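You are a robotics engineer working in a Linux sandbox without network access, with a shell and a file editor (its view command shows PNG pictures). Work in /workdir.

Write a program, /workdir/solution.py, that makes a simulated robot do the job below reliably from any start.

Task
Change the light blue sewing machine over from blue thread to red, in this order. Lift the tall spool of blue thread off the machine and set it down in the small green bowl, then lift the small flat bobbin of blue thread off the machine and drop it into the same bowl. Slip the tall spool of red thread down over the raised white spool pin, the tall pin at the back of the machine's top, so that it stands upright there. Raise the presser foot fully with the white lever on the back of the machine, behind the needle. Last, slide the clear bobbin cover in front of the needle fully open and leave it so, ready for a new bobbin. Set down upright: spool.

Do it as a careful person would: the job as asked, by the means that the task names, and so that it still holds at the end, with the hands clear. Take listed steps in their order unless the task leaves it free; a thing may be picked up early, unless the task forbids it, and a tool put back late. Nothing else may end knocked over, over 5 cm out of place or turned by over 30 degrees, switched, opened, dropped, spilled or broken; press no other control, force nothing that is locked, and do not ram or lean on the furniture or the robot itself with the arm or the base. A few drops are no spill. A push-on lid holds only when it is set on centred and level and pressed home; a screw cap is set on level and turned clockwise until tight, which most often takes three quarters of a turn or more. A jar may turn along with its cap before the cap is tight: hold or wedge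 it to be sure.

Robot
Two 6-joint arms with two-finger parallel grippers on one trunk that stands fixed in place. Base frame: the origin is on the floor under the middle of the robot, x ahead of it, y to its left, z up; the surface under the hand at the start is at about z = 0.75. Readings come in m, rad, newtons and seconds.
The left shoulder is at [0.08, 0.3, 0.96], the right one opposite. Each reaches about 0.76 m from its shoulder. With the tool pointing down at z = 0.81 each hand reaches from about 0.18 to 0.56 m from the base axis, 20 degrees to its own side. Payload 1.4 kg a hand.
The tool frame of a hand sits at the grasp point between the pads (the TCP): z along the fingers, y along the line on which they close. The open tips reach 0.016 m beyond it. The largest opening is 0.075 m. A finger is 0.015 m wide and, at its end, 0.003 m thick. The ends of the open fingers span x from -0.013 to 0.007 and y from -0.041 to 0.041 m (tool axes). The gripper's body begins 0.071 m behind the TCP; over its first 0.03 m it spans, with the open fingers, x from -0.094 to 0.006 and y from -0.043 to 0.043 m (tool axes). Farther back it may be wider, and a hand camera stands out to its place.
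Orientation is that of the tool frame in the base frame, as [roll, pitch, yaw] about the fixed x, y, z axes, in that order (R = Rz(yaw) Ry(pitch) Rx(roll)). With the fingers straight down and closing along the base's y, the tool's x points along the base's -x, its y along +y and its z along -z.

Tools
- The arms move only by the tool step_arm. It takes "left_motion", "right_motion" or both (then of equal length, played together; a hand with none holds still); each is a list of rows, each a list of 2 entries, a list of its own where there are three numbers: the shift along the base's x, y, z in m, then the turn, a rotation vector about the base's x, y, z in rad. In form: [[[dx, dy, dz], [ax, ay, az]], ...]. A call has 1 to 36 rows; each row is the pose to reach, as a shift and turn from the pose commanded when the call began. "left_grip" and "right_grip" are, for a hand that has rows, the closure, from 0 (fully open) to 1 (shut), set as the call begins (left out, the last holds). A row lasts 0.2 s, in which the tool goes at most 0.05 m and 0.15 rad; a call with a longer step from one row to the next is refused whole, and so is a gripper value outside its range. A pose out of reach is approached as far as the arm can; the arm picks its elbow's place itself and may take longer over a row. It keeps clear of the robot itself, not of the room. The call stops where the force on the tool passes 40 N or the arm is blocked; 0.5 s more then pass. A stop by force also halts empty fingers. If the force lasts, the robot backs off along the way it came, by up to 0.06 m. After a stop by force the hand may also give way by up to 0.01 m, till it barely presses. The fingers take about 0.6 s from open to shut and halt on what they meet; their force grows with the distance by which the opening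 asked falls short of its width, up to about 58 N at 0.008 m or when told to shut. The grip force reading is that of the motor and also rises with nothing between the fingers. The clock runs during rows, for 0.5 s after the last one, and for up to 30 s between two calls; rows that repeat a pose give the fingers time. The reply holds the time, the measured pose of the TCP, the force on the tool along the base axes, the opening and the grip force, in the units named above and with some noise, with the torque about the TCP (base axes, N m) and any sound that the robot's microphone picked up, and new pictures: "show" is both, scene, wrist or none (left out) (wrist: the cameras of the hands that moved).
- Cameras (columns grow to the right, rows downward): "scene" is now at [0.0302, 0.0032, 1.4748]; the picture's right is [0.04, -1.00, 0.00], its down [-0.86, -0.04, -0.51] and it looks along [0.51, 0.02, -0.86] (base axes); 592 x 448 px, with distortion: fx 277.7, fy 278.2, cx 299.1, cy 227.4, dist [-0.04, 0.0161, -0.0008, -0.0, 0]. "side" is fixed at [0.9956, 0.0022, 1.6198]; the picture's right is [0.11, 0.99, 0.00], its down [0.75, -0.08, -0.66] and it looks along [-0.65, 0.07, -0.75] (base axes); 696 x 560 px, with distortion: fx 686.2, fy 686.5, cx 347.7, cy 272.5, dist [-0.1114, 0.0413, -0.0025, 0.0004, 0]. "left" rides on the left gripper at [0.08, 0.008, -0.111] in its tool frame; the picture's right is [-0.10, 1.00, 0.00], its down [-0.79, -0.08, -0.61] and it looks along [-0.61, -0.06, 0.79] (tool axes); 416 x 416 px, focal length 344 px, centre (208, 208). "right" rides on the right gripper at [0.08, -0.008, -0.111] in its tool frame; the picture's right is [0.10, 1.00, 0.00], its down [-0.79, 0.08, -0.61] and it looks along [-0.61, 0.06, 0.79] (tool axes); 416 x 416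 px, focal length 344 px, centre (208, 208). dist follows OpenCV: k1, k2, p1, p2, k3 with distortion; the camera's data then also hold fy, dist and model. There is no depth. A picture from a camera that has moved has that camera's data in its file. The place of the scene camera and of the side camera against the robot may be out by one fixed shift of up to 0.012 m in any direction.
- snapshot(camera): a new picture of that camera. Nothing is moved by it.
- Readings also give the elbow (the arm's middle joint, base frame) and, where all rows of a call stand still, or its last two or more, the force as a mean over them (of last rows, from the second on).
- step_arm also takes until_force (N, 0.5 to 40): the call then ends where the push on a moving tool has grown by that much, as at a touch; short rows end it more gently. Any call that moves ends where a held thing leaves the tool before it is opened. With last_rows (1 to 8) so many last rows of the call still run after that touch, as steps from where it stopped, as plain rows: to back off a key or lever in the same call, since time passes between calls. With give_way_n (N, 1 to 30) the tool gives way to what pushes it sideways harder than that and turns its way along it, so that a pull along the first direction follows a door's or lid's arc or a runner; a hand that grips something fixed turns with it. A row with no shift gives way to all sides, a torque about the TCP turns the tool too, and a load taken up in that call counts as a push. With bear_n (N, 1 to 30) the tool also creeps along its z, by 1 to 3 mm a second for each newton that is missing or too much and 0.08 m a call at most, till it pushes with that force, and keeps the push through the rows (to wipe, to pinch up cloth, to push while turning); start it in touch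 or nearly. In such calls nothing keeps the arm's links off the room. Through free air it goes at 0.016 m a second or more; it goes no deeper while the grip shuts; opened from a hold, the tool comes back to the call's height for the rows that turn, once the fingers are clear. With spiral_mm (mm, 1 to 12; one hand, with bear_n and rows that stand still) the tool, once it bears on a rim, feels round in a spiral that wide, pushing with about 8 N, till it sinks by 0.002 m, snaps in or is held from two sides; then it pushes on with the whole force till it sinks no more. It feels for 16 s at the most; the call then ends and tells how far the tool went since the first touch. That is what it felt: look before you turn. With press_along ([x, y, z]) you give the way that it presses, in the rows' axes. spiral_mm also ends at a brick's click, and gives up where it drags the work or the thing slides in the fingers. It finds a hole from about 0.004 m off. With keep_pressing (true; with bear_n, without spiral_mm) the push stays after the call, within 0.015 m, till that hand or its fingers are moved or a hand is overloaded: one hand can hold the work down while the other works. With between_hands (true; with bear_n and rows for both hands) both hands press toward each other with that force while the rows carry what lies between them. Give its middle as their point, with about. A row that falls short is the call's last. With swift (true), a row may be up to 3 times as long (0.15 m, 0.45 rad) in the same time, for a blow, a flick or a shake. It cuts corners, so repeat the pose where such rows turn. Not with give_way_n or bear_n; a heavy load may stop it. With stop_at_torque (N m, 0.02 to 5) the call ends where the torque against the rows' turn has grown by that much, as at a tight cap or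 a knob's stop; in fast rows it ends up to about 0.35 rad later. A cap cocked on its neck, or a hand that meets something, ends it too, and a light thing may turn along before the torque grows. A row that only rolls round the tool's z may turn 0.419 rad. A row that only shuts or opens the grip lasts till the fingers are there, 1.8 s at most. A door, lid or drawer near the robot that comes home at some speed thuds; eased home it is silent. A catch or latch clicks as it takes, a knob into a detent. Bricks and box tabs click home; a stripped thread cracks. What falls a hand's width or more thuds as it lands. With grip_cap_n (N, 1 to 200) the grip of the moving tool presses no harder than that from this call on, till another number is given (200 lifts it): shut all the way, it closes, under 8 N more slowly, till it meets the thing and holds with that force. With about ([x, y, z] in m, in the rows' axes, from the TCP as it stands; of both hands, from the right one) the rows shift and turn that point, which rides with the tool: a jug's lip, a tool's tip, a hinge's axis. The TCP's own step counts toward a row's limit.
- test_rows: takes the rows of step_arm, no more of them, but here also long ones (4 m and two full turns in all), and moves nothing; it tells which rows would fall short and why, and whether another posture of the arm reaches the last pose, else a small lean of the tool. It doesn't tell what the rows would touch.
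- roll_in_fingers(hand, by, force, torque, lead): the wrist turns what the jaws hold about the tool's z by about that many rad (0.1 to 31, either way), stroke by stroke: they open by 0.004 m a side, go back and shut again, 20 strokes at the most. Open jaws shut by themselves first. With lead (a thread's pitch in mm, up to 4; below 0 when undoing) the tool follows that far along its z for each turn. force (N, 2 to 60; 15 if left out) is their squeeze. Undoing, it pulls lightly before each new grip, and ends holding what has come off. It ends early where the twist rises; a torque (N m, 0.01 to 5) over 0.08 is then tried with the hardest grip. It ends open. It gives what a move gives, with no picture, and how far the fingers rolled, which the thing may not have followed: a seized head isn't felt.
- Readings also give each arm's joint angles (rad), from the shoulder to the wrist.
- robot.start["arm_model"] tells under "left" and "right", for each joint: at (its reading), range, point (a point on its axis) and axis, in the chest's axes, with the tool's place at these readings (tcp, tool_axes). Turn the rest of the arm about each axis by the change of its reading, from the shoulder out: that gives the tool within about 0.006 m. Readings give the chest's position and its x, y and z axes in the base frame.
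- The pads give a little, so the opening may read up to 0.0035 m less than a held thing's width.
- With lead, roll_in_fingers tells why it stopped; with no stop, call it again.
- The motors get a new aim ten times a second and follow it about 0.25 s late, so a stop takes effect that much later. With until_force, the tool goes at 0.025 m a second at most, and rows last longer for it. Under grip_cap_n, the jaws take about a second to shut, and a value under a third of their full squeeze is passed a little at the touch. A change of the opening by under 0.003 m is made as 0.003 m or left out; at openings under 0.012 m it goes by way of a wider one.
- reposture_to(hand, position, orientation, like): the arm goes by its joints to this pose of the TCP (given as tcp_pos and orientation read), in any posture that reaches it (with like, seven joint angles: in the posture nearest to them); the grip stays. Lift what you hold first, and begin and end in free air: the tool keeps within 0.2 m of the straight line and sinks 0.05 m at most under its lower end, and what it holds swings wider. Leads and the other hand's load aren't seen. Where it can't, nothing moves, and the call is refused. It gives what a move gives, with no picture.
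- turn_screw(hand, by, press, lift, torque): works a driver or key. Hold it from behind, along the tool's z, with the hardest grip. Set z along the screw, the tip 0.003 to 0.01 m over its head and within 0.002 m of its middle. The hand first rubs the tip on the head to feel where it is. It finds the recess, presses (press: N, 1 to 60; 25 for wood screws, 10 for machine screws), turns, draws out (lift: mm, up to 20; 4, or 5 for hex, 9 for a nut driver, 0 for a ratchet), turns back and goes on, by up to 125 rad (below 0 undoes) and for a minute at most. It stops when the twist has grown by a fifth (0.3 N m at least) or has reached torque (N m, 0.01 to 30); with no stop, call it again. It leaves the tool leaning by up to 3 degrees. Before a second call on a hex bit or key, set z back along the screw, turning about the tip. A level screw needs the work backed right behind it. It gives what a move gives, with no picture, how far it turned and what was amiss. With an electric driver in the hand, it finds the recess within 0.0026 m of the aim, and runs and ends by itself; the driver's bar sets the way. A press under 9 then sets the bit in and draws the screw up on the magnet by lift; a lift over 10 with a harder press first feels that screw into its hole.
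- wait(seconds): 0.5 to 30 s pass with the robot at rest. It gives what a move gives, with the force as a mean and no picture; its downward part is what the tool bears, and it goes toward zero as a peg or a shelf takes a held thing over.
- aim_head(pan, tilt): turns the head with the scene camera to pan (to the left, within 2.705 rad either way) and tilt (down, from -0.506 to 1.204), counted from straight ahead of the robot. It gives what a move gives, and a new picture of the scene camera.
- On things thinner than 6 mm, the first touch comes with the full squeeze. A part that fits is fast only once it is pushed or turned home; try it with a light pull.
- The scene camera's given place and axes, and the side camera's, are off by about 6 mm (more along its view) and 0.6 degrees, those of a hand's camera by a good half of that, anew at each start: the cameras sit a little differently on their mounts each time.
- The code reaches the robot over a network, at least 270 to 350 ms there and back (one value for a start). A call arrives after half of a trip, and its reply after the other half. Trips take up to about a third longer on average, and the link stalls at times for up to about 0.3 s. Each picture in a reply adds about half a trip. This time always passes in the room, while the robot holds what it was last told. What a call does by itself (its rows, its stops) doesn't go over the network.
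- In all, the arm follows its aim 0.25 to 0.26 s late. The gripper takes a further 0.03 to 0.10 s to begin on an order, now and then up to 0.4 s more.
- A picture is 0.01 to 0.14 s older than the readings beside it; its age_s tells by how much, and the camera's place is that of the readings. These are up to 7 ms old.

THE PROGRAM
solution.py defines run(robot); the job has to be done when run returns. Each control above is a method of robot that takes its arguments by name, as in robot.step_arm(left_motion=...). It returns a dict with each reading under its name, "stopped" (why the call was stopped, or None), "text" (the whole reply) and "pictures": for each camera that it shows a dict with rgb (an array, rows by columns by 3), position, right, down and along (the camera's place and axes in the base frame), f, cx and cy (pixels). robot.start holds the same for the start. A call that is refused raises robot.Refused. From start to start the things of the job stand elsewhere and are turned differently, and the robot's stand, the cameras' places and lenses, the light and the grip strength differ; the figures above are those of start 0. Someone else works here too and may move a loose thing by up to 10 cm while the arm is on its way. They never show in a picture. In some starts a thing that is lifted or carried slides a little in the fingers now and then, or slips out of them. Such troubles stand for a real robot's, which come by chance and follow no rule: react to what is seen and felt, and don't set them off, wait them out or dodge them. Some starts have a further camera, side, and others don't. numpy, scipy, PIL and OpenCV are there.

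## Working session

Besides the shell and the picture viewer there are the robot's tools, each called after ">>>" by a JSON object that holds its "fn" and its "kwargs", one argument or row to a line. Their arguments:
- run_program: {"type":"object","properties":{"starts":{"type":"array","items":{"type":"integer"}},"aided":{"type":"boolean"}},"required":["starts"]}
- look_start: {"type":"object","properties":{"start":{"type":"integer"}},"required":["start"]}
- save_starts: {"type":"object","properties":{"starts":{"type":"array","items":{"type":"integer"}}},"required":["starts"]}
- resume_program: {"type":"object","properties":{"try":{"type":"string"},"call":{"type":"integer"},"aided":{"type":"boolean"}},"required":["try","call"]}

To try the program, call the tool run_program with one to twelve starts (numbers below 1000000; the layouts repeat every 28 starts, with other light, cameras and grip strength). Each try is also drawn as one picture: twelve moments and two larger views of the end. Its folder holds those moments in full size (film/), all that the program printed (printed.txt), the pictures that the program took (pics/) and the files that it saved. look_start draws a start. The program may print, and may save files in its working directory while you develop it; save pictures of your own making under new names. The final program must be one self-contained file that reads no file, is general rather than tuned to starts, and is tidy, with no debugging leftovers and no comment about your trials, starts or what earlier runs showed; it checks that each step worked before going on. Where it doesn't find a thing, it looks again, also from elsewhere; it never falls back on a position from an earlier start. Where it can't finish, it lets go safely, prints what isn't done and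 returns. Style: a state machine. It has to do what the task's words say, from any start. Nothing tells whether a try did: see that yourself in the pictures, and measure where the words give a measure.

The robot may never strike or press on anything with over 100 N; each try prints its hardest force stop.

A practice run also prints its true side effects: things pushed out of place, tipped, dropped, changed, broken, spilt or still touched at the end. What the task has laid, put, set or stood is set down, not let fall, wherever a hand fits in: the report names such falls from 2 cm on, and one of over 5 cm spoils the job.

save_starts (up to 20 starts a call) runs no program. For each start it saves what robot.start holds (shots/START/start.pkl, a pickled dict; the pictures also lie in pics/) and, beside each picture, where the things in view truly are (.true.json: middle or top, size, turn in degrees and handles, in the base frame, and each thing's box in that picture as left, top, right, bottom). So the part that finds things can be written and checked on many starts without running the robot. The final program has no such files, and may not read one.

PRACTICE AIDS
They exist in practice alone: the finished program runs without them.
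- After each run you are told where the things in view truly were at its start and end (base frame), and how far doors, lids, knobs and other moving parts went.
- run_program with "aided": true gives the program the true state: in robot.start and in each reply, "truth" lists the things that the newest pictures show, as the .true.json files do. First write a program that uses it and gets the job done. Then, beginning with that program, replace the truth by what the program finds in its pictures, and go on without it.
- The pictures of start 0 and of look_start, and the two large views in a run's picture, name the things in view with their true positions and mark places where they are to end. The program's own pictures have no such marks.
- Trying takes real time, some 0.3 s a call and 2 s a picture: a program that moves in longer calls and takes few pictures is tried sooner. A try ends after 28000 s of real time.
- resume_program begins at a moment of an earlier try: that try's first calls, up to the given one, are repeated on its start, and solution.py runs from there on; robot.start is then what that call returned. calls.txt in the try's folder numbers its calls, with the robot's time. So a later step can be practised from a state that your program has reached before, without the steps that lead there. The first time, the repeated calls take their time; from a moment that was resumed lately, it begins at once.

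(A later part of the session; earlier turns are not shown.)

```bash
cd /workdir && ls -la . src dev runs && cat src/a_geom.py
```

```text
.:
total 44
drwxr-xr-x  8 agent agent 4096 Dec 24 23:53 .
drwxr-xr-x 22 root  root  4096 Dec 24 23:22 ..
drwxr-xr-x  2 agent agent 4096 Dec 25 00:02 dev
drwxr-xr-x  2 agent agent 4096 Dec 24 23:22 pics
drwxr-xr-x  4 agent agent 4096 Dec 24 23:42 runs
drwxr-xr-x 42 agent agent 4096 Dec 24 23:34 shots
-rw-r--r--  1 agent agent 4785 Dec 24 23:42 solution.py
drwxr-xr-x  2 agent agent 4096 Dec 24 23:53 src
drwxr-xr-x  3 agent agent 4096 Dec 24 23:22 start0

dev:
total 128
drwxr-xr-x 2 agent agent  4096 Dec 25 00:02 .
drwxr-xr-x 8 agent agent  4096 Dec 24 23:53 ..
-rw-r--r-- 1 agent agent  1814 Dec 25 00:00 P1.pkl
-rw-r--r-- 1 agent agent  1814 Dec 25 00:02 P2.pkl
-rw-r--r-- 1 agent agent  4577 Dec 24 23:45 ba.py
-rw-r--r-- 1 agent agent  7419 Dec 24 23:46 ba38.pkl
-rw-r--r-- 1 agent agent  7256 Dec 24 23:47 ba38b.pkl
-rw-r--r-- 1 agent agent  7256 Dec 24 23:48 ba38c.pkl
-rw-r--r-- 1 agent agent   320 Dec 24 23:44 data.py
-rw-r--r-- 1 agent agent  1233 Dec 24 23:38 e1.py
-rw-r--r-- 1 agent agent  1537 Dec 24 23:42 e2.py
-rw-r--r-- 1 agent agent  1878 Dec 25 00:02 errfit.py
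-rw-r--r-- 1 agent agent  1406 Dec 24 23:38 explib.py
-rw-r--r-- 1 agent agent  1554 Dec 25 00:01 fitfinger.py
-rw-r--r-- 1 agent agent  1324 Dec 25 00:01 fitmach.py
-rw-r--r-- 1 agent agent  1777 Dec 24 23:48 gauge.py
-rw-r--r-- 1 agent agent  1035 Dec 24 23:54 joint.py
-rw-r--r-- 1 agent agent  1842 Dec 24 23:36 kin.py
-rw-r--r-- 1 agent agent   626 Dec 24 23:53 lib.py
-rw-r--r-- 1 agent agent   778 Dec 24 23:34 ls.py
-rw-r--r-- 1 agent agent  3519 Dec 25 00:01 machine_param.py
-rw-r--r-- 1 agent agent   882 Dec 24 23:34 mont.py
-rw-r--r-- 1 agent agent 18628 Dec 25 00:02 poses38.pkl
-rw-r--r-- 1 agent agent  1786 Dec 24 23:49 rect.py

runs:
total 16
drwxr-xr-x 4 agent agent 4096 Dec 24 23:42 .
drwxr-xr-x 8 agent agent 4096 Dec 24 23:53 ..
drwxr-xr-x 4 agent agent 4096 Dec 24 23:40 003_start0
drwxr-xr-x 4 agent agent 4096 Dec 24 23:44 004_start38

src:
total 32
drwxr-xr-x 2 agent agent 4096 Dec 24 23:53 .
drwxr-xr-x 8 agent agent 4096 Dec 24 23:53 ..
-rw-r--r-- 1 agent agent 2126 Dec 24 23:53 a_geom.py
-rw-r--r-- 1 agent agent 6322 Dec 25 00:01 b_shapes.py
-rw-r--r-- 1 agent agent 9201 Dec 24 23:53 d_view.py
import cv2
import numpy as np
from scipy.spatial.transform import Rotation

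MM = 0.001
UP = np.array([0.0, 0.0, 1.0])


# ---------------------------------------------------------------- geometry
# A pose is a 4x4 matrix. A twist is (shift, turn), taken about the origin of the frame it is given in.

def unit(v):
    v = np.asarray(v, float)
    return v / np.maximum(np.linalg.norm(v, axis=-1, keepdims=True), 1e-12)


def dot(a, b):
    return np.sum(a * b, axis=-1)


def rotm(v):
    return cv2.Rodrigues(np.asarray(v, float))[0]


def rotv(R):
    return Rotation.from_matrix(R).as_rotvec()


def pose(position=(0, 0, 0), R=None):
    T = np.eye(4)
    T[:3, 3] = position
    if R is not None:
        T[:3, :3] = R
    return T


def inv(T):
    return pose(-T[:3, :3].T @ T[:3, 3], T[:3, :3].T)


def apply(T, points):
    return np.asarray(points, float) @ T[:3, :3].T + T[:3, 3]


def twist_pose(d):
    return pose(d[:3], rotm(d[3:]))


def pose_twist(T):
    return np.r_[T[:3, 3], rotv(T[:3, :3])]


def adjoint(T):
    """Takes twists given in the frame T to the frame that T is given in."""
    A = np.zeros((6, 6))
    A[:3, :3] = A[3:, 3:] = T[:3, :3]
    A[:3, 3:] = np.cross(T[:3, 3], T[:3, :3].T).T
    return A


def nearest_rotation(M):
    u, _, vt = np.linalg.svd(M)
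    return u @ vt


def heading_vector(degrees):
    return np.array([np.cos(np.radians(degrees)), np.sin(np.radians(degrees)), 0.0])


def heading_of(v):
    return np.degrees(np.arctan2(v[1], v[0]))


def hand_pose(position, heading, pitch, roll=0.0):
    """Tool pose with the fingers pointing along `heading` and `pitch` degrees below level."""
    z = heading_vector(heading) * np.cos(np.radians(pitch)) - UP * np.sin(np.radians(pitch))
    y = heading_vector(heading + 90)
    return pose(position, np.c_[np.cross(y, z), y, z] @ rotm(UP * np.radians(roll)))


def shifted(T, shift):
    return pose(T[:3, 3] + shift, T[:3, :3])


def spread(shift, turn):
    """Covariance of a twist from standard deviations in mm and degrees."""
    return np.diag(np.r_[np.ones(3) * shift * MM, np.radians(np.ones(3) * turn)] ** 2 + 1e-14)
```

```bash
cd /workdir && cat src/b_shapes.py src/d_view.py
```

```text
# ---------------------------------------------------------------- shapes
# Things are found by their edges. Each edge names the colour mix that rises when one leaves the thing across it.

LIGHTER, DARKER, LESS_BLUE, BLUER, LESS_RED, REDDER, LESS_GREEN, WARMER = range(8)
COLOUR_MIX = np.array([[.35, .45, .2], [-.35, -.45, -.2], [1, 0, -1], [-1, 0, 1], [-1, 1, 0], [1, -1, 0],
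                       [.8, -1.3, .5], [1, .3, -.6]], np.float32)


class Shape:
    """Edge samples of a rigid thing, given in mm in its own frame."""

    def __init__(self):
        self.parts = []

    def _add(self, name, mix, painted, centre, tangent, face1, face2, radius):
        centre = np.atleast_2d(centre) * MM
        vectors = [np.broadcast_to(unit(v), centre.shape) for v in (tangent, face1, face2)]
        numbers = [np.broadcast_to(v, len(centre)) for v in (radius * MM, mix, painted, name)]
        self.parts.append([centre] + vectors + numbers)

    def ridge(self, name, mix, centre, tangent, face1, face2, radius=0.0):
        """A rounded edge between two faces; it shows where it lies on the outline."""
        self._add(name, mix, False, centre, tangent, face1, face2, radius)

    def mark(self, name, mix, centre, outward, face):
        """A change of colour on a face; it shows where the face does."""
        self._add(name, mix, True, centre, np.cross(face, outward), face, outward, 0.0)

    def rod(self, name, mix, start, end, radius, step=1.0):
        """The two sides of a round bar."""
        axis = unit(np.subtract(end, start))
        a = unit(np.cross(axis, [0.6, 0.64, 0.48]))
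        faces = [a, np.cross(axis, a), -a, -np.cross(axis, a), a]
        for face1, face2 in zip(faces, faces[1:]):
            self.ridge(name, mix, along(start, end, step), axis, face1, face2, radius)

    def rim(self, name, mix, centre, face, radius):
        """The round end of a bar."""
        out = fan(face, radius)
        self.ridge(name, mix, centre + radius * out, np.cross(face, out), face, out)

    def disc(self, name, mix, centre, face, radius):
        out = fan(face, radius)
        self.mark(name, mix, centre + radius * out, out, face)

    def band(self, name, mix, centre, outward, radius):
        """A change of colour round a bar."""
        out = fan(outward, radius)
        self.mark(name, mix, centre + radius * out, outward, out)

    def panel(self, name, mix, corners, face, step=1.5):
        corners = np.array(corners, float)
        for a, b in zip(corners, np.roll(corners, -1, 0)):
            self.mark(name, mix, along(a, b, step), (a + b) / 2 - corners.mean(0), face)

    def slab(self, name, mix, profile, front, back, rounding):
        """A profile in x and z, drawn out from y = front(points) to y = back, with its edges rounded."""
        points, normals, corners = rounded_outline(profile)
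        tangents, radius = np.cross(normals, [0, 1, 0]), rounding(points)
        for y, side in ((front(points), -1), (back, 1)):
            centre = points - radius[:, None] * normals
            centre[:, 1] = y - side * radius
            self.ridge(name, mix, centre, tangents, normals, [0, side, 0], radius)
        for centre, face1, face2, bend in corners:
            ends = [centre + [0, y, 0] for y in (front(centre[None])[0] + 4, back - 4)]
            self.ridge(name, mix, along(*ends, 2.0), [0, 1, 0], face1, face2, bend)

    def done(self):
        (self.centre, self.tangent, self.face1, self.face2,
         self.radius, self.mix, self.painted, self.name) = map(np.concatenate, zip(*self.parts))
        return self

    def outline(self, eye):
        """Every sample's place and outward direction as seen from `eye`, and whether it shows."""
        to_eye = unit(eye - self.centre)
        distance = np.linalg.norm(eye - self.centre, axis=1)
        lean = self.radius / distance
        seen1, seen2 = dot(self.face1, to_eye) - lean, dot(self.face2, to_eye) - lean
        out = unit(np.cross(self.tangent, to_eye))
        out *= np.where(dot(out, self.face1 + self.face2) < 0, -1, 1)[:, None]
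        points = self.centre + self.radius[:, None] * (out + lean[:, None] * to_eye)
        out = np.where(self.painted[:, None], self.face2, out)
        shows = np.where(self.painted, seen1 > 0.2, seen1 * seen2 < 0)
        return points, out, shows

    def edges(self, eye):
        """Indices, places, outward directions and colour mixes of the samples that show."""
        points, out, shows = self.outline(eye)
        index = np.flatnonzero(shows)
        return index, points[index], out[index], self.mix[index]


def along(start, end, step):
    start, end = np.asarray(start, float), np.asarray(end, float)
    count = max(1, int(np.linalg.norm(end - start) / step + 0.37))
    return start + np.outer((np.arange(count) + 0.5) / count, end - start)


def fan(axis, radius):
    """Directions all round an axis, about a millimetre apart at this radius."""
    a = unit(np.cross(axis, [0.6, 0.64, 0.48]))
    turn = np.linspace(0, 2 * np.pi, int(np.clip(6.1 * radius, 16, 120)), endpoint=False)
    return np.outer(np.cos(turn), a) + np.outer(np.sin(turn), np.cross(unit(axis), a))


def rounded_outline(profile):
    """Samples of an anticlockwise polygon of (x, z, corner radius): points, normals and the convex corners."""
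    vertices = np.array([[x, 0, z] for x, z, _ in profile], float)
    ways = unit(np.roll(vertices, -1, 0) - vertices)
    faces = np.cross([0, 1, 0], ways)
    arcs, corners = [], []
    for i, (_, _, bend) in enumerate(profile):
        side = np.sign(faces[i] @ ways[i - 1])
        centre = vertices[i] - side * bend * (faces[i - 1] + faces[i]) / (1 + faces[i - 1] @ faces[i])
        normals = unit(along(faces[i - 1], faces[i], 1.7 / bend))
        arcs.append((centre + side * bend * faces[i - 1], centre + side * bend * normals, normals,
                     centre + side * bend * faces[i]))
        if side > 0:
            corners.append((centre, faces[i - 1], faces[i], bend))
    points, normals = [], []
    for i, (_, arc, arc_normals, end) in enumerate(arcs):
        straight = along(end, arcs[(i + 1) % len(arcs)][0], 2.0)
        points += [arc, straight]
        normals += [arc_normals, np.tile(faces[i], (len(straight), 1))]
    return np.concatenate(points), np.concatenate(normals), corners


# ---------------------------------------------------------------- pictures and edge fitting

class View:
    """A picture with its lens. `camera` is its pose as the robot reports it."""

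    def __init__(self, picture):
        self.rgb = np.asarray(picture['rgb'], np.float32)
        self.height, self.width = self.rgb.shape[:2]
        self.focal = np.array([picture['f'], picture.get('fy', picture['f'])])
        self.centre = np.array([picture['cx'], picture['cy']]) - 0.5
        self.dist = np.array(picture.get('dist', np.zeros(5)), float)
        axes = np.array([picture['right'], picture['down'], picture['along']]).T
        self.camera = pose(picture['position'], nearest_rotation(axes))
        self.clear = np.zeros((self.height, self.width), np.uint8)
        self.clear[3:-3, 3:-3] = 1
        self._slopes = {}

    def project(self, points):
        xy = points[..., :2] / np.maximum(points[..., 2:], 0.005)
        if self.dist.any():
            k1, k2, p1, p2, k3 = self.dist
            x, y = xy[..., :1], xy[..., 1:]
            r2 = np.minimum(x * x + y * y, 4.0)
            xy = xy * (1 + r2 * (k1 + r2 * (k2 + r2 * k3))) + np.concatenate(
                [2 * p1 * x * y + p2 * (r2 + 2 * x * x), p1 * (r2 + 2 * y * y) + 2 * p2 * x * y], -1)
        return xy * self.focal + self.centre

    def rays(self, pixels):
        xy = (np.asarray(pixels, float).reshape(-1, 1, 2) - self.centre) / self.focal
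        xy = cv2.undistortPoints(xy, np.eye(3), self.dist)[:, 0]
        return np.c_[xy, np.ones(len(xy))]

    def hide(self, points, margin):
        """Leave the convex hull of these points (camera frame) out of all fits."""
        hull = cv2.convexHull(np.clip(np.rint(self.project(points)), -5000, 5000).astype(np.int32))
        cv2.fillConvexPoly(self.clear, hull, 0)
        cv2.polylines(self.clear, [hull], True, 0, 2 * margin + 1)

    def is_clear(self, pixels):
        u = np.clip(np.rint(pixels[..., 0]).astype(int), 0, self.width - 1)
        v = np.clip(np.rint(pixels[..., 1]).astype(int), 0, self.height - 1)
        return self.clear[v, u] > 0

    def colours(self, pixels):
        grid = np.asarray(pixels, np.float32).reshape(len(pixels), -1, 2)
        found = cv2.remap(self.rgb, grid, None, cv2.INTER_LINEAR, borderMode=cv2.BORDER_REPLICATE)
        return found.reshape(np.shape(pixels)[:-1] + (3,))

    def slopes(self, blur):
        """Per colour mix and pixel the direction of the edge there, of length 0 (none) to 1 (strong)."""
        if blur not in self._slopes:
            smooth = cv2.GaussianBlur(self.rgb, (0, 0), blur)
            level = smooth.max(2)[None, :, :, None] + 60
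            slope = np.stack([np.moveaxis(np.gradient(smooth, axis=a) @ COLOUR_MIX.T, 2, 0) for a in (1, 0)], -1)
            slope *= 2.5 * blur / level
            self._slopes[blur] = slope / (np.linalg.norm(slope, axis=-1, keepdims=True) + 0.09)
        return self._slopes[blur]


class Fit:
    """The pose of a shape in a camera's frame, found from a guess with the covariance of a twist in the shape's frame."""

    def __init__(self, view, shape, guess, covariance, search=True):
        self.view, self.shape, self.guess, self.pose = view, shape, guess, guess
        self.covariance = covariance
        self.information = np.zeros((6, 6))
        self.seen = self.found = self.names = ()
        if search:
            self._search()
        for reach in (4.0, 3.0, 2.0, 2.0):
            self._refine(reach)

    @property
    def count(self):
        return int(np.sum(self.found))

    @property
    def share(self):
        return self.count / max(len(self.found), 1)

    def share_of(self, *names):
        chosen = np.isin(self.names, names)
        return float(np.mean(self.found[chosen])) if chosen.any() else 0.0

    def _samples(self, spacing):
        """The edge samples that show, about `spacing` pixels apart: pixels, normals and how they follow a twist."""
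        index, points, out, mix = self.shape.edges(inv(self.pose)[:3, 3])
        at = lambda p: self.view.project(apply(self.pose, p))
        pixels = at(points)
        cell = np.c_[np.floor(pixels / spacing), mix]
        keep = np.unique(cell, axis=0, return_index=True)[1]
        keep = keep[apply(self.pose, points[keep])[:, 2] > 0.02]
        index, points, out, mix, pixels = index[keep], points[keep], out[keep], mix[keep], pixels[keep]
        by_shift = np.stack([(at(points + 1e-5 * e) - pixels) / 1e-5 for e in np.eye(3)], -1)
        normals = unit(np.einsum('nij,nj->ni', by_shift, self.shape.tangent[index])[:, ::-1] * [1, -1])
        normals *= np.sign(np.einsum('ni,nij,nj->n', normals, by_shift, out))[:, None]
        by_twist = np.concatenate([by_shift, np.cross(points[:, None], by_shift)], -1)
        return index, points, pixels, normals, mix, by_twist

    def _search(self):
        """Annealed random search for the pose whose edges agree best with the picture."""
        _, points, pixels, normals, mix, by_twist = self._samples(5.0)
        near = np.all((pixels > -60) & (pixels < [self.view.width + 60, self.view.height + 60]), 1)
        if near.sum() < 8:
            return
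        random = np.random.default_rng(0)
        pick = random.permutation(np.flatnonzero(near))[:260]
        points, normals, mix, by_twist = points[pick], normals[pick], mix[pick], by_twist[pick]
        root = np.linalg.cholesky(self.covariance)
        motion = np.einsum('ni,nij->nj', normals, by_twist) @ root
        squares, modes = np.linalg.eigh(motion.T @ motion / len(pick))
        sway = np.sqrt(np.maximum(squares, 1e-9))
        blurs = [b for b in (6.0, 3.0) if b < sway.max() / 1.5] + [1.5, 1.5]
        trials = random.normal(size=(int(np.clip(np.prod(1 + 2.5 * sway / blurs[0]) * 12, 500, 12000)), 6)) * 1.3
        trials[0] = 0
        for blur in blurs[:1] + blurs:
            twists = trials @ (root @ modes).T
            turned = np.einsum('kij,nj->kni', self.guess[:3, :3] @ Rotation.from_rotvec(twists[:, 3:]).as_matrix(), points)
            at = self.view.project(turned + apply(self.guess, twists[:, :3])[:, None])
            u = np.clip(np.rint(at[..., 0]).astype(int), 0, self.view.width - 1)
            v = np.clip(np.rint(at[..., 1]).astype(int), 0, self.view.height - 1)
            slope = self.view.slopes(blur)[mix, v, u]
            agree = dot(slope, normals) - 0.7 * np.abs(slope[..., 0] * normals[:, 1] - slope[..., 1] * normals[:, 0])
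            score = np.where(self.view.clear[v, u], np.maximum(agree, 0), 0.15).sum(1) - 0.4 * dot(trials, trials)
            best = trials[np.argsort(-score)[:16]]
            jitter = np.minimum(0.5 * blur / sway, 0.7) * random.normal(size=(50, 16, 6)) * random.random((50, 16, 1))
            trials = np.r_[best, (best + jitter).reshape(-1, 6)]
        self.pose = self.guess @ twist_pose(root @ modes @ best[0])

    def _refine(self, reach):
        """Measure each edge across its line, within `reach` pixels, and fit the pose to the measurements."""
        index, _, pixels, normals, mix, by_twist = self._samples(3.0)
        keep = self.view.is_clear(pixels + 2 * normals) & self.view.is_clear(pixels - 2 * normals)
        index, pixels, normals, mix, by_twist = index[keep], pixels[keep], normals[keep], mix[keep], by_twist[keep]
        self.names, self.found = self.shape.name[index], np.zeros(len(index), bool)
        if len(index) < 6:
            return
        across = np.arange(-reach - 2.5, reach + 2.51, 0.5)
        grid = (pixels[:, None, None] + across[None, :, None, None] * normals[:, None, None]
                + np.array([-1.0, 0, 1])[None, None, :, None] * (normals[:, ::-1] * [1, -1])[:, None, None])
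        colours = self.view.colours(grid).mean(2)
        profile = np.einsum('nsc,nc->ns', colours, COLOUR_MIX[mix]) / (colours.max((1, 2))[:, None] + 60)
        kernel = np.array([-.15, -.3, -.35, -.2, 0, .2, .35, .3, .15])
        rise = np.lib.stride_tricks.sliding_window_view(profile, 9, 1) @ kernel
        left, middle, right = rise[:, :-2], rise[:, 1:-1], rise[:, 2:]
        places = across[5:-5]
        peaks = np.where((middle >= left) & (middle > right), middle, 0)
        k = (peaks * np.exp(-0.5 * (places / reach) ** 2)).argmax(1)
        n = np.arange(len(k))
        bend = np.minimum(left[n, k] - 2 * middle[n, k] + right[n, k], -1e-9)
        offset = places[k] + 0.25 * np.clip((left[n, k] - right[n, k]) / bend, -1, 1)
        strength = np.clip((peaks[n, k] - 0.025) / 0.06, 0, 1)
        J = np.einsum('ni,nij->nj', normals, by_twist)
        prior = np.linalg.inv(self.covariance)
        so_far, step = pose_twist(inv(self.guess) @ self.pose), np.zeros(6)
        for _ in range(5):
            error = offset - J @ step
            weight = strength / (1 + (error / (0.3 * reach)) ** 2) ** 2 / 0.8 ** 2
            self.information = J.T @ (J * weight[:, None])
            step = np.linalg.solve(self.information + prior, J.T @ (weight * offset) - prior @ so_far)
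        self.pose = self.pose @ twist_pose(step)
        self.found = (strength > 0.15) & (np.abs(offset - J @ step) < 1.2)
        self.pull = prior @ (so_far + step)
        self.seen = index, pixels, normals, offset, weight, J
```

```bash
cd /workdir && for f in dev/lib.py dev/joint.py dev/machine_param.py dev/fitmach.py dev/fitfinger.py dev/errfit.py dev/kin.py dev/explib.py dev/e2.py dev/data.py; do echo "#### $f"; cat $f; done
```

```text
#### dev/lib.py
import sys,glob,pickle;sys.path.insert(0,'/workdir/dev')
for f in sorted(glob.glob('/workdir/src/*.py')):
    exec(compile(open(f).read(),f,'exec'))
from mont import mont
from data import pics
def draw(fit,s=2,flip=True,im=None):
    v=fit.view
    if im is None: im=cv2.resize(np.clip(v.rgb[...,::-1],0,255).astype(np.uint8),None,fx=s,fy=s,interpolation=cv2.INTER_CUBIC)
    if len(fit.seen):
        for p,ok in zip(fit.seen[1],fit.found):
            cv2.circle(im,tuple(np.rint(((p+.5)*s-.5)*4).astype(int)),3,(0,255,0) if ok else (0,0,255),-1,cv2.LINE_AA,2)
    return np.ascontiguousarray(im[::-1,::-1]) if flip else im
#### dev/joint.py
from lib import *
def param_step(make,P,fits,sig,free=None,verbose=True):
    keys=free or list(P);S=make(P);D=[make({**P,k:P[k]+1e-4}) for k in keys]
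    H=np.zeros((len(keys),)*2);b=np.zeros(len(keys));ss=[]
    for f in fits:
        if not len(f.seen):continue
        index,pix,nrm,off,w,J=f.seen;eye=inv(f.pose)[:3,3]
        at=lambda s:f.view.project(apply(f.pose,s.outline(eye)[0][index]))
        p0=at(S);r=dot(pix+off[:,None]*nrm-p0,nrm)
        G=np.stack([dot(at(d)-p0,nrm)/1e-4 if len(d.centre)==len(S.centre) else 0*r for d in D],1)
        pr=np.linalg.inv(f.covariance);A=np.linalg.inv(J.T@(J*w[:,None])+pr);B=G.T@(J*w[:,None])
        bj=J.T@(w*r)-pr@pose_twist(inv(f.guess)@f.pose)
        H+=G.T@(G*w[:,None])-B@A@B.T;b+=G.T@(w*r)-B@A@bj;ss.append(r[f.found])
    pw=np.array([1/sig(k)**2 for k in keys]);d=np.linalg.solve(H+np.diag(pw),b)
    if verbose:print('rms',np.concatenate(ss).std().round(3),'share',np.mean([f.share for f in fits]).round(3))
    return {**P,**{k:round(P[k]+x,3) for k,x in zip(keys,d)}}
#### dev/machine_param.py
P0=dict(top=235.,xr=54.,xr0=54.,xl=-196.,xl2=-198.5,zl2=160.,xl3=-188.,hb=127.,hx=-111.,hx2=-111.,tz=162.5,px=-32.,bed=66.5,ax=-213.,ab=27.,ax2=-107.,
 r_tr=12.,r_tl=12.,r_l2=60.,r_l3=12.,r_h=9.,r_t=16.,r_p=18.,r_p2=18.,r_ab=14.,half=48.5,r=4.,ch_z=168.,ch_k=0.4,
 bx0=-208.,bx1=59.,bz0=3.,bz1=40.,bz2=11.,bxs=-107.,bhalf=54.5,rl=2.5,
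 s1x=-174.,s2x=-63.,s3x=37.,sz=200.,s4x=16.5,s4z=89.5,s5x=-164.,s5z=45.5,sr=2.75,lx0=-10.,lx1=40.,lz0=118.5,lz1=140.5,ly=18.7,
 ox0=-154.,ox1=-144.5,oz0=139.,oz1=161.5,nx0=-42.,nx1=47.5,nz0=186.,nz1=208.,ny=-78.7,dx=-76.,dz=197.,dr=26.,dy=-91.,wx=-148.,wy=-54.,wz=64.,wr=12.5,jz=40.)
class MachineP(Shape):
    def __init__(s,P):
        super().__init__();g=type('g',(),P);c=-30.
        body=[(g.xr0,30,3),(g.xr,g.top,g.r_tr),(g.xl,g.top,g.r_tl),(g.xl2,g.zl2,g.r_l2),(g.xl3,g.hb,g.r_l3),(g.hx,g.hb,g.r_h),(g.hx2,g.tz,g.r_t),(g.px,g.tz,g.r_p),(g.px,g.bed,g.r_p2),(g.ax,g.bed,4),(g.ax,g.ab,g.r_ab),(g.ax2,g.ab,1),(g.ax2,30,1)]
        base=[(g.bx1,g.bz0,2.5),(g.bx1,g.bz1,3),(g.bxs,g.bz1,3),(g.bxs,g.bz2,1),(g.bx0,g.bz2,3),(g.bx0,g.bz0,2.5)]
        front=lambda p:c-g.half+np.where((p[:,0]<-90)&(p[:,2]>100),np.maximum(g.ch_z-p[:,2],0)*g.ch_k,0)
        s.slab('body',LESS_BLUE,body,front,c+g.half,lambda p:np.where((p[:,2]<80)&(p[:,0]<0),g.rl,g.r))
        s.slab('base',WARMER,base,lambda p:np.full(len(p),c-g.bhalf),c+g.bhalf,lambda p:np.full(len(p),2.))
        B=np.array([0,1.,0]);yb=c+g.half
        for side in(-1,1): s.mark('joint',LIGHTER,along((-102,c+side*g.half,g.jz),(50,c+side*g.half,g.jz),2),UP,side*B)
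        for x,z in((g.s1x,g.sz),(g.s2x,g.sz),(g.s3x,g.sz),(g.s4x,g.s4z),(g.s5x,g.s5z)): s.disc('screw',BLUER,(x,yb,z),B,g.sr)
        rect=lambda x0,x1,z0,z1,y:[(x0,y,z0),(x1,y,z0),(x1,y,z1),(x0,y,z1)]
        s.panel('label',BLUER,rect(g.lx0,g.lx1,g.lz0,g.lz1,g.ly),B)
        s.panel('slot',LIGHTER,rect(g.ox0,g.ox1,g.oz0,g.oz1,yb),B)
        s.panel('plate',LIGHTER,rect(g.nx0,g.nx1,g.nz0,g.nz1,g.ny),-B)
        s.rim('dial',BLUER,(g.dx,g.dy,g.dz),-B,g.dr);s.rim('dial',BLUER,(g.dx,c-g.half-1,g.dz),B,g.dr)
        s.disc('well',LIGHTER,(g.wx,g.wy,g.wz),UP,g.wr)
        s.done()
        s.plan=np.zeros((320,300),np.uint8)
        for k,pr in((1,body),(2,base)):
            cv2.fillPoly(s.plan,[np.round(rounded_outline(pr)[0][:,[2,0]]+[0,230]).astype(np.int32)],k)
        s.front=front;s.g=g
    def solid(s,X):
        p=X.reshape(-1,3)/MM
        k=s.plan[np.clip(np.rint(p[:,0]+230).astype(int),0,319),np.clip(np.rint(p[:,2]).astype(int),0,299)]
        ok=np.where(k==1,(p[:,1]>s.front(p))&(p[:,1]<-30+s.g.half),np.abs(p[:,1]+30)<s.g.bhalf)
        k=k*ok
        k[(np.hypot(p[:,0]+76,p[:,2]-197)<25)&(p[:,1]>-90)&(p[:,1]<-79)]=3
        return k.reshape(X.shape[:-1])
    def edges(s,eye):
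        index,points,out,mix=super().edges(eye)
        to_eye=unit(eye-points)[:,None]
        steps=np.arange(6,280,6)[None,:,None]*MM
        paint=s.painted[index]
        start=(points+MM*np.where(paint[:,None],4*s.face1[index]+2*(s.name[index]=='joint')[:,None]*UP,1.5*out))[:,None]
        hidden=s.solid(start+steps*to_eye).any(1)|(s.solid(start)[:,0]>0)&(s.name[index]!='dial')&~paint
        behind=s.solid(start-steps*to_eye)
        behind=behind[np.arange(len(index)),(behind>0).argmax(1)]*~paint
        name=s.name[index]
        mix=np.where((name=='body')&(behind==2),DARKER,mix)
        keep=~hidden&~((name=='body')&(behind%2==1))&~((name=='base')&((behind>0)|(points[:,2]<5*MM)))
        return index[keep],points[keep],out[keep],mix[keep]
#### dev/fitmach.py
from joint import *
exec(open('/workdir/dev/machine_param.py').read())
PP=pics('004_start38');Rs,Ts=pickle.load(open('/workdir/dev/ba38c.pkl','rb'));M=pose([.65,-.033,.75])
I=[i for i in Rs if i not in(12,13,28,29,30,31)]
mask={}
for c in('left','right'):
    S=np.array([PP[i]['p']['rgb'] for i in Rs if PP[i]['cam']==c]).astype(float).mean(3)
    m=cv2.morphologyEx((np.percentile(S,60,axis=0)<85).astype(np.uint8),cv2.MORPH_OPEN,np.ones((5,5)));mask[c]=1-cv2.dilate(m,np.ones((9,9)))
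P={**P0,**{k:v for k,v in pickle.load(open('/workdir/dev/P1.pkl','rb')).items() if k in P0}};S=MachineP(P);F=[]
for i in I:
    v=View(PP[i]['p']);v.clear*=mask[PP[i]['cam']];T=inv(pose(Ts[i],Rs[i]))@M
    f=Fit(v,S,T,adjoint(inv(T))@spread(3,.15)@adjoint(inv(T)).T);v._slopes={};F.append(f)
print(np.round([f.share for f in F],2))
for it in range(8):
    P=param_step(MachineP,P,F,lambda k:.03 if k=='ch_k' else 1.);S=MachineP(P)
    for f in F:
        f.shape=S
        for r in(3,2,2):f._refine(r)
print({k:float(round(v,2)) for k,v in P.items()})
pickle.dump(P,open('/workdir/dev/P2.pkl','wb'))
print(np.round([f.share for f in F],2))
mont([draw(F[I.index(i)],1.5) for i in(6,7,10,14,17,21,25,34,42)],'/tmp/m.png',3,1,labels=['']*9)

pickle.dump({i:(f.pose,f.information) for i,f in zip(I,F)},open('/workdir/dev/poses38.pkl','wb'))
#### dev/fitfinger.py
from joint import *
P=dict(dx=-41.8,cx=-15.3,cz=0.,bx=-4.7,az=15.1,bz=15.1,t=2.4,ey=6.8,ez=-13.,fy=20.,ax=6.4,cy=0.,ex=6.4,fx=6.4,y0=0.,dy=0.,gx=-29.,gy=0.)
def make(P,gap=75):
    g=type('g',(),P);s=Shape()
    for side in(-1,1):
        ch=np.array([(g.dx,g.dy,-38),(g.gx,g.gy,-19),(g.cx,g.cy,g.cz),(g.bx,0,g.az),(g.ax,0,g.az),(g.ax,g.t,g.az),(g.ex,g.ey,g.ez),(g.fx,g.fy,-45)])
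        ch[:,1]=side*(ch[:,1]+gap/2+g.y0)
        outs=[(-1,0,.5),(-1,0,.5),(-1,0,.5),(0,-side,0),(0,0,1),(0,side,0),(0,side,0)]
        for a,b,o in zip(ch,ch[1:],outs):
            s._add('finger',LIGHTER,True,along(a,b,.7),b-a,(.6,0,-.8),o,0.)
    return s.done()
V=[]
for s in range(40):
    st=pickle.load(open(f'/workdir/shots/{s}/start.pkl','rb'))
    for h in('left','right'):
        v=View(st['pictures'][h]);T=inv(v.camera)@pose(st[h+'_tcp_pos'],Rotation.from_euler('xyz',st[h+'_orientation']).as_matrix())
        V.append([v,T,None])
cov=lambda T:adjoint(inv(T))@spread(np.array([2,2,4]),.3)@adjoint(inv(T)).T
S=make(P);F=[]
for v,T,_ in V: F.append(Fit(v,S,T,cov(T)));v._slopes={}
for it in range(10):
    P=param_step(make,P,F,lambda k:3,[k for k in P if k not in('y0','ex','fx','dy','gy','cy','bz')]);S=make(P)
    for f in F:
        f.shape=S
        for r in(4,3,2,2):f._refine(r)
print({k:float(round(v,2)) for k,v in P.items()})
d=np.array([pose_twist(f.pose@inv(f.guess)) for f in F])
for k in(0,1):print((d[k::2,:3]*1e3).mean(0).round(2),(d[k::2,:3]*1e3).std(0).round(2),np.degrees(d[k::2,3:]).mean(0).round(2),np.degrees(d[k::2,3:]).std(0).round(2))
#### dev/errfit.py
from lib import *
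from kin import Kin
from scipy.optimize import least_squares
P=pics('004_start38');PS=pickle.load(open('/workdir/dev/poses38.pkl','rb'))
st=P[0]['o'];K={h:Kin(st['arm_model'][h],np.array(st['chest position'])) for h in('left','right')}
for h in K:
  D=[];
  for i,(T,H) in PS.items():
    if P[i]['cam']!=h or i==32:continue
    o=P[i]['o'];q=np.array(o[h+'_joint angles'])[Kin.J];p,Rt,Pj,A,J=K[h].fk(q,True)
    C=np.linalg.inv(H+np.eye(6))+adjoint(inv(T))@spread(.4,.06)@adjoint(inv(T)).T
    tau=J.T@np.r_[o[h+'_contact_force'],o[h+'_moment']]
    D.append((i,View(P[i]['p']).camera,p,Pj,A,T,np.linalg.cholesky(np.linalg.inv(C)).T,tau,q))
  def model(x,mode,raw=False):
    out=[]
    for i,C,p,Pj,A,T,W,tau,q in D:
        C=C@twist_pose(x[6:12]);dq=x[:6].copy()
        if 'sag' in mode:
            c=(p+Pj[5])/2;dq+=x[12:18]*np.array([np.cross(c-Pj[j],[0,0,-1])@A[j] for j in range(6)])
        if 'fric' in mode: dq+=x[24:30]*tau
        if 'gain' in mode: dq+=x[30:36]*(q-K[h].at)
        for j in range(5,-1,-1):
            r=rotm(A[j]*dq[j]);C=pose(Pj[j]-r@Pj[j],r)@C
        M=pose([.65,-.033,.75])
        if 'base' in mode: M=M@twist_pose(x[18:24])
        e=pose_twist(inv(T)@inv(C)@M)
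        out.append(pose_twist(inv(C)@M@inv(T))*[1e3,1e3,1e3,57.3,57.3,57.3] if raw else W@e)
    return np.array(out)
  sig=np.r_[[.08]*6,.002,.002,.004,[.006]*3,[.1]*6,[.01]*6,[.01]*6,[.02]*6]
  for mode in('','sag','fric','gain','base','sag base fric gain'):
    r=least_squares(lambda x:np.r_[model(x,mode).ravel(),x/sig],np.zeros(36),loss='soft_l1');y=r.x
    e=model(y,mode,True);print(h,mode,'rms',e.std(0).round(2),'cost',round(r.cost,1),len(D))
    print('  dq',np.degrees(y[:6]).round(2),'cam',(y[6:9]*1000).round(1),np.degrees(y[9:12]).round(2),*[f'{k} {y[a:a+6].round(4)}' for k,a in(('sag',12),('base',18),('fric',24),('gain',30)) if k in mode])
#### dev/kin.py
import numpy as np
from scipy.spatial.transform import Rotation as Rot
def rotm(v):
    v=np.asarray(v,float); a=np.linalg.norm(v)
    if a<1e-12: return np.eye(3)
    k=v/a; K=np.array([[0,-k[2],k[1]],[k[2],0,-k[0]],[-k[1],k[0],0]])
    return np.eye(3)+np.sin(a)*K+(1-np.cos(a))*K@K
def rotv(R): return Rot.from_matrix(R).as_rotvec()
def tool_rot(az,pitch,roll=0.0):
    """az: heading of fingers, pitch: down from level (deg)"""
    a,p,r=np.radians([az,pitch,roll])
    z=np.array([np.cos(a)*np.cos(p),np.sin(a)*np.cos(p),-np.sin(p)])
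    y=np.array([-np.sin(a),np.cos(a),0]); x=np.cross(y,z)
    return np.c_[x,y,z]@rotm([0,0,r])
class Kin:
    J=[0,1,3,4,5,6]
    def __init__(s,m,chest):
        s.at=np.array(m['at'])[s.J]; s.rng=np.array(m['range'])[s.J]
        s.pt=np.array(m['point'])[s.J]+chest; s.ax=np.array(m['axis'],float)[s.J]
        s.ax/=np.linalg.norm(s.ax,axis=1)[:,None]
        s.p0=np.array(m['tcp'])+chest
        u,_,vt=np.linalg.svd(np.array(m['tool_axes']).T); s.R0=u@vt
    def fk(s,q,full=False):
        R=np.eye(3);t=np.zeros(3);P=[];A=[]
        for i in range(6):
            P.append(R@s.pt[i]+t);A.append(R@s.ax[i])
            r=rotm(s.ax[i]*(q[i]-s.at[i])); t=t+R@(s.pt[i]-r@s.pt[i]); R=R@r
        p=R@s.p0+t; Rt=R@s.R0
        if not full: return p,Rt
        P=np.array(P);A=np.array(A)
        return p,Rt,P,A,np.r_[np.cross(A,p-P).T,A.T]
    def ik(s,p,R,q=None,it=60):
        q=s.at.copy() if q is None else np.array(q,float)
        for _ in range(it):
            pp,RR,P,A,J=s.fk(q,True)
            e=np.r_[p-pp,0.2*rotv(R@RR.T)]; J=J*np.r_[1,1,1,.2,.2,.2][:,None]
            n=np.linalg.norm(e)
            if n<1e-5: break
            d=np.linalg.solve(J.T@J+(1e-5+0.05*n*n)*np.eye(6),J.T@e)
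            q=np.clip(q+d*min(1,0.4/np.abs(d).max()),s.rng[:,0],s.rng[:,1])
        return q,n
#### dev/explib.py
import pickle,time
LOG=[]
class Arm:
    def __init__(s,robot,h):
        s.r=robot;s.h=h;st=robot.start
        s.k=Kin(st['arm_model'][h],np.array(st['chest position']));s.take(st)
    def take(s,o):
        s.o=o;h=s.h
        s.p=np.array(o[h+'_tcp_pos']);s.R=Rot.from_euler('xyz',o[h+'_orientation']).as_matrix()
        s.q=np.array(o[h+'_joint angles'])[Kin.J];s.F=np.array(o[h+'_contact_force']);s.gap=o[h+'_finger_gap']
    def rows(s,rows,grip=None,tag='',**kw):
        a={s.h+'_motion':[[list(map(float,d)),list(map(float,r))] for d,r in rows]}
        if grip is not None:a[s.h+'_grip']=grip
        o=s.r.step_arm(**a,**kw);s.take(o)
        LOG.append(dict(tag=tag,h=s.h,rows=a,kw=kw,o=o))
        return o
    def line(s,p,R,step=0.03,astep=0.1,hold=0,**kw):
        d=np.array(p)-s.p;v=rotv(R@s.R.T)
        n=max(1,int(np.ceil(max(np.linalg.norm(d)/step,np.linalg.norm(v)/astep))))
        o=s.rows([(d*min(i,n)/n,v*min(i,n)/n) for i in range(1,n+1+hold)],**kw)
        print(s.h,kw.get('tag',''),'err mm',((s.p-p)*1000).round(1),'deg',np.degrees(rotv(s.R@R.T)).round(1),'F',s.F,o['stopped'],'t',o['time'],'q',s.q)
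        return o
    def go(s,p,az,pi,roll=0,**kw):
        return s.line(np.array(p),tool_rot(az,pi,roll),**kw)
def snap(robot,cam,tag=''):
    o=robot.snapshot(camera=cam);LOG.append(dict(tag=tag,h=cam,o=o));return o
def save():
    pickle.dump(LOG,open('log.pkl','wb'))
#### dev/e2.py
O=np.array([0.65,-0.033,0.75])
LP=[(-0.25,0.26,0.25,-25,70),(-0.24,0.22,0.28,-30,65),(-0.22,0.18,0.30,-35,60),(-0.18,0.16,0.31,-40,50),(-0.14,0.13,0.32,-40,42),(-0.10,0.10,0.32,-40,36),
(-0.07,0.07,0.30,-40,30),(-0.05,0.05,0.28,-40,25),(-0.05,0.05,0.27,-40,12),(-0.04,0.09,0.27,-55,12),(-0.06,0.14,0.25,-55,30),(-0.06,0.16,0.18,-55,38),(-0.10,0.17,0.17,-60,42),
(-0.14,0.17,0.16,-75,42),(-0.16,0.13,0.14,-80,38),(-0.18,0.11,0.14,-65,38),(-0.19,0.09,0.13,-55,35),(-0.22,0.12,0.17,-50,55),(-0.27,0.10,0.17,-35,50),(-0.30,0.04,0.17,-15,48),(-0.31,-0.02,0.17,0,48),(-0.30,0.04,0.28,-15,58),(-0.26,0.03,0.33,-10,52),(-0.28,0.15,0.28,-15,55),
(-0.20,0.20,0.15,-20,55),(-0.10,0.19,0.12,-20,48),(-0.03,0.18,0.08,-20,40),(-0.15,0.25,0.2,-20,50),(-0.22,0.22,0.25,0,20)]
RP=[(-0.25,-0.24,0.22,30,60),(-0.22,-0.20,0.27,40,58),(-0.18,-0.17,0.31,45,50),(-0.13,-0.14,0.33,45,42),(-0.08,-0.11,0.32,50,35),(-0.07,-0.17,0.26,55,40),(-0.09,-0.19,0.20,65,45),(-0.14,-0.20,0.17,75,48),
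(-0.16,-0.16,0.13,80,52),(-0.15,-0.13,0.10,85,50),(-0.15,-0.115,0.085,88,45),(-0.18,-0.14,0.11,60,60),(-0.22,-0.14,0.12,45,60),(-0.27,-0.12,0.13,35,55),(-0.29,-0.07,0.14,20,55),(-0.30,-0.1,0.25,20,55),(-0.30,-0.05,0.27,85,38),(-0.32,-0.02,0.26,88,35)]
def run(robot):
    LOG.append(dict(tag='start',h='',o=robot.start))
    L=Arm(robot,'left');R=Arm(robot,'right')
    try:
        for p in LP: L.go(O+p[:3],p[3],p[4],hold=2,show='wrist')
        for p in RP: R.go(O+p[:3],p[3],p[4],hold=2,show='wrist')
        snap(robot,'side');snap(robot,'scene')
    finally: save()
#### dev/data.py
import pickle,numpy as np,cv2
def pics(run):
    L=pickle.load(open(f'/workdir/runs/{run}/log.pkl','rb'));out=[]
    for e in L:
        for c,p in e['o'].get('pictures',{}).items(): out.append(dict(cam=c,p=p,o=e['o'],tag=e.get('tag','')))
    return out
def up(p): return np.ascontiguousarray(p['rgb'][::-1,::-1,::-1])
```

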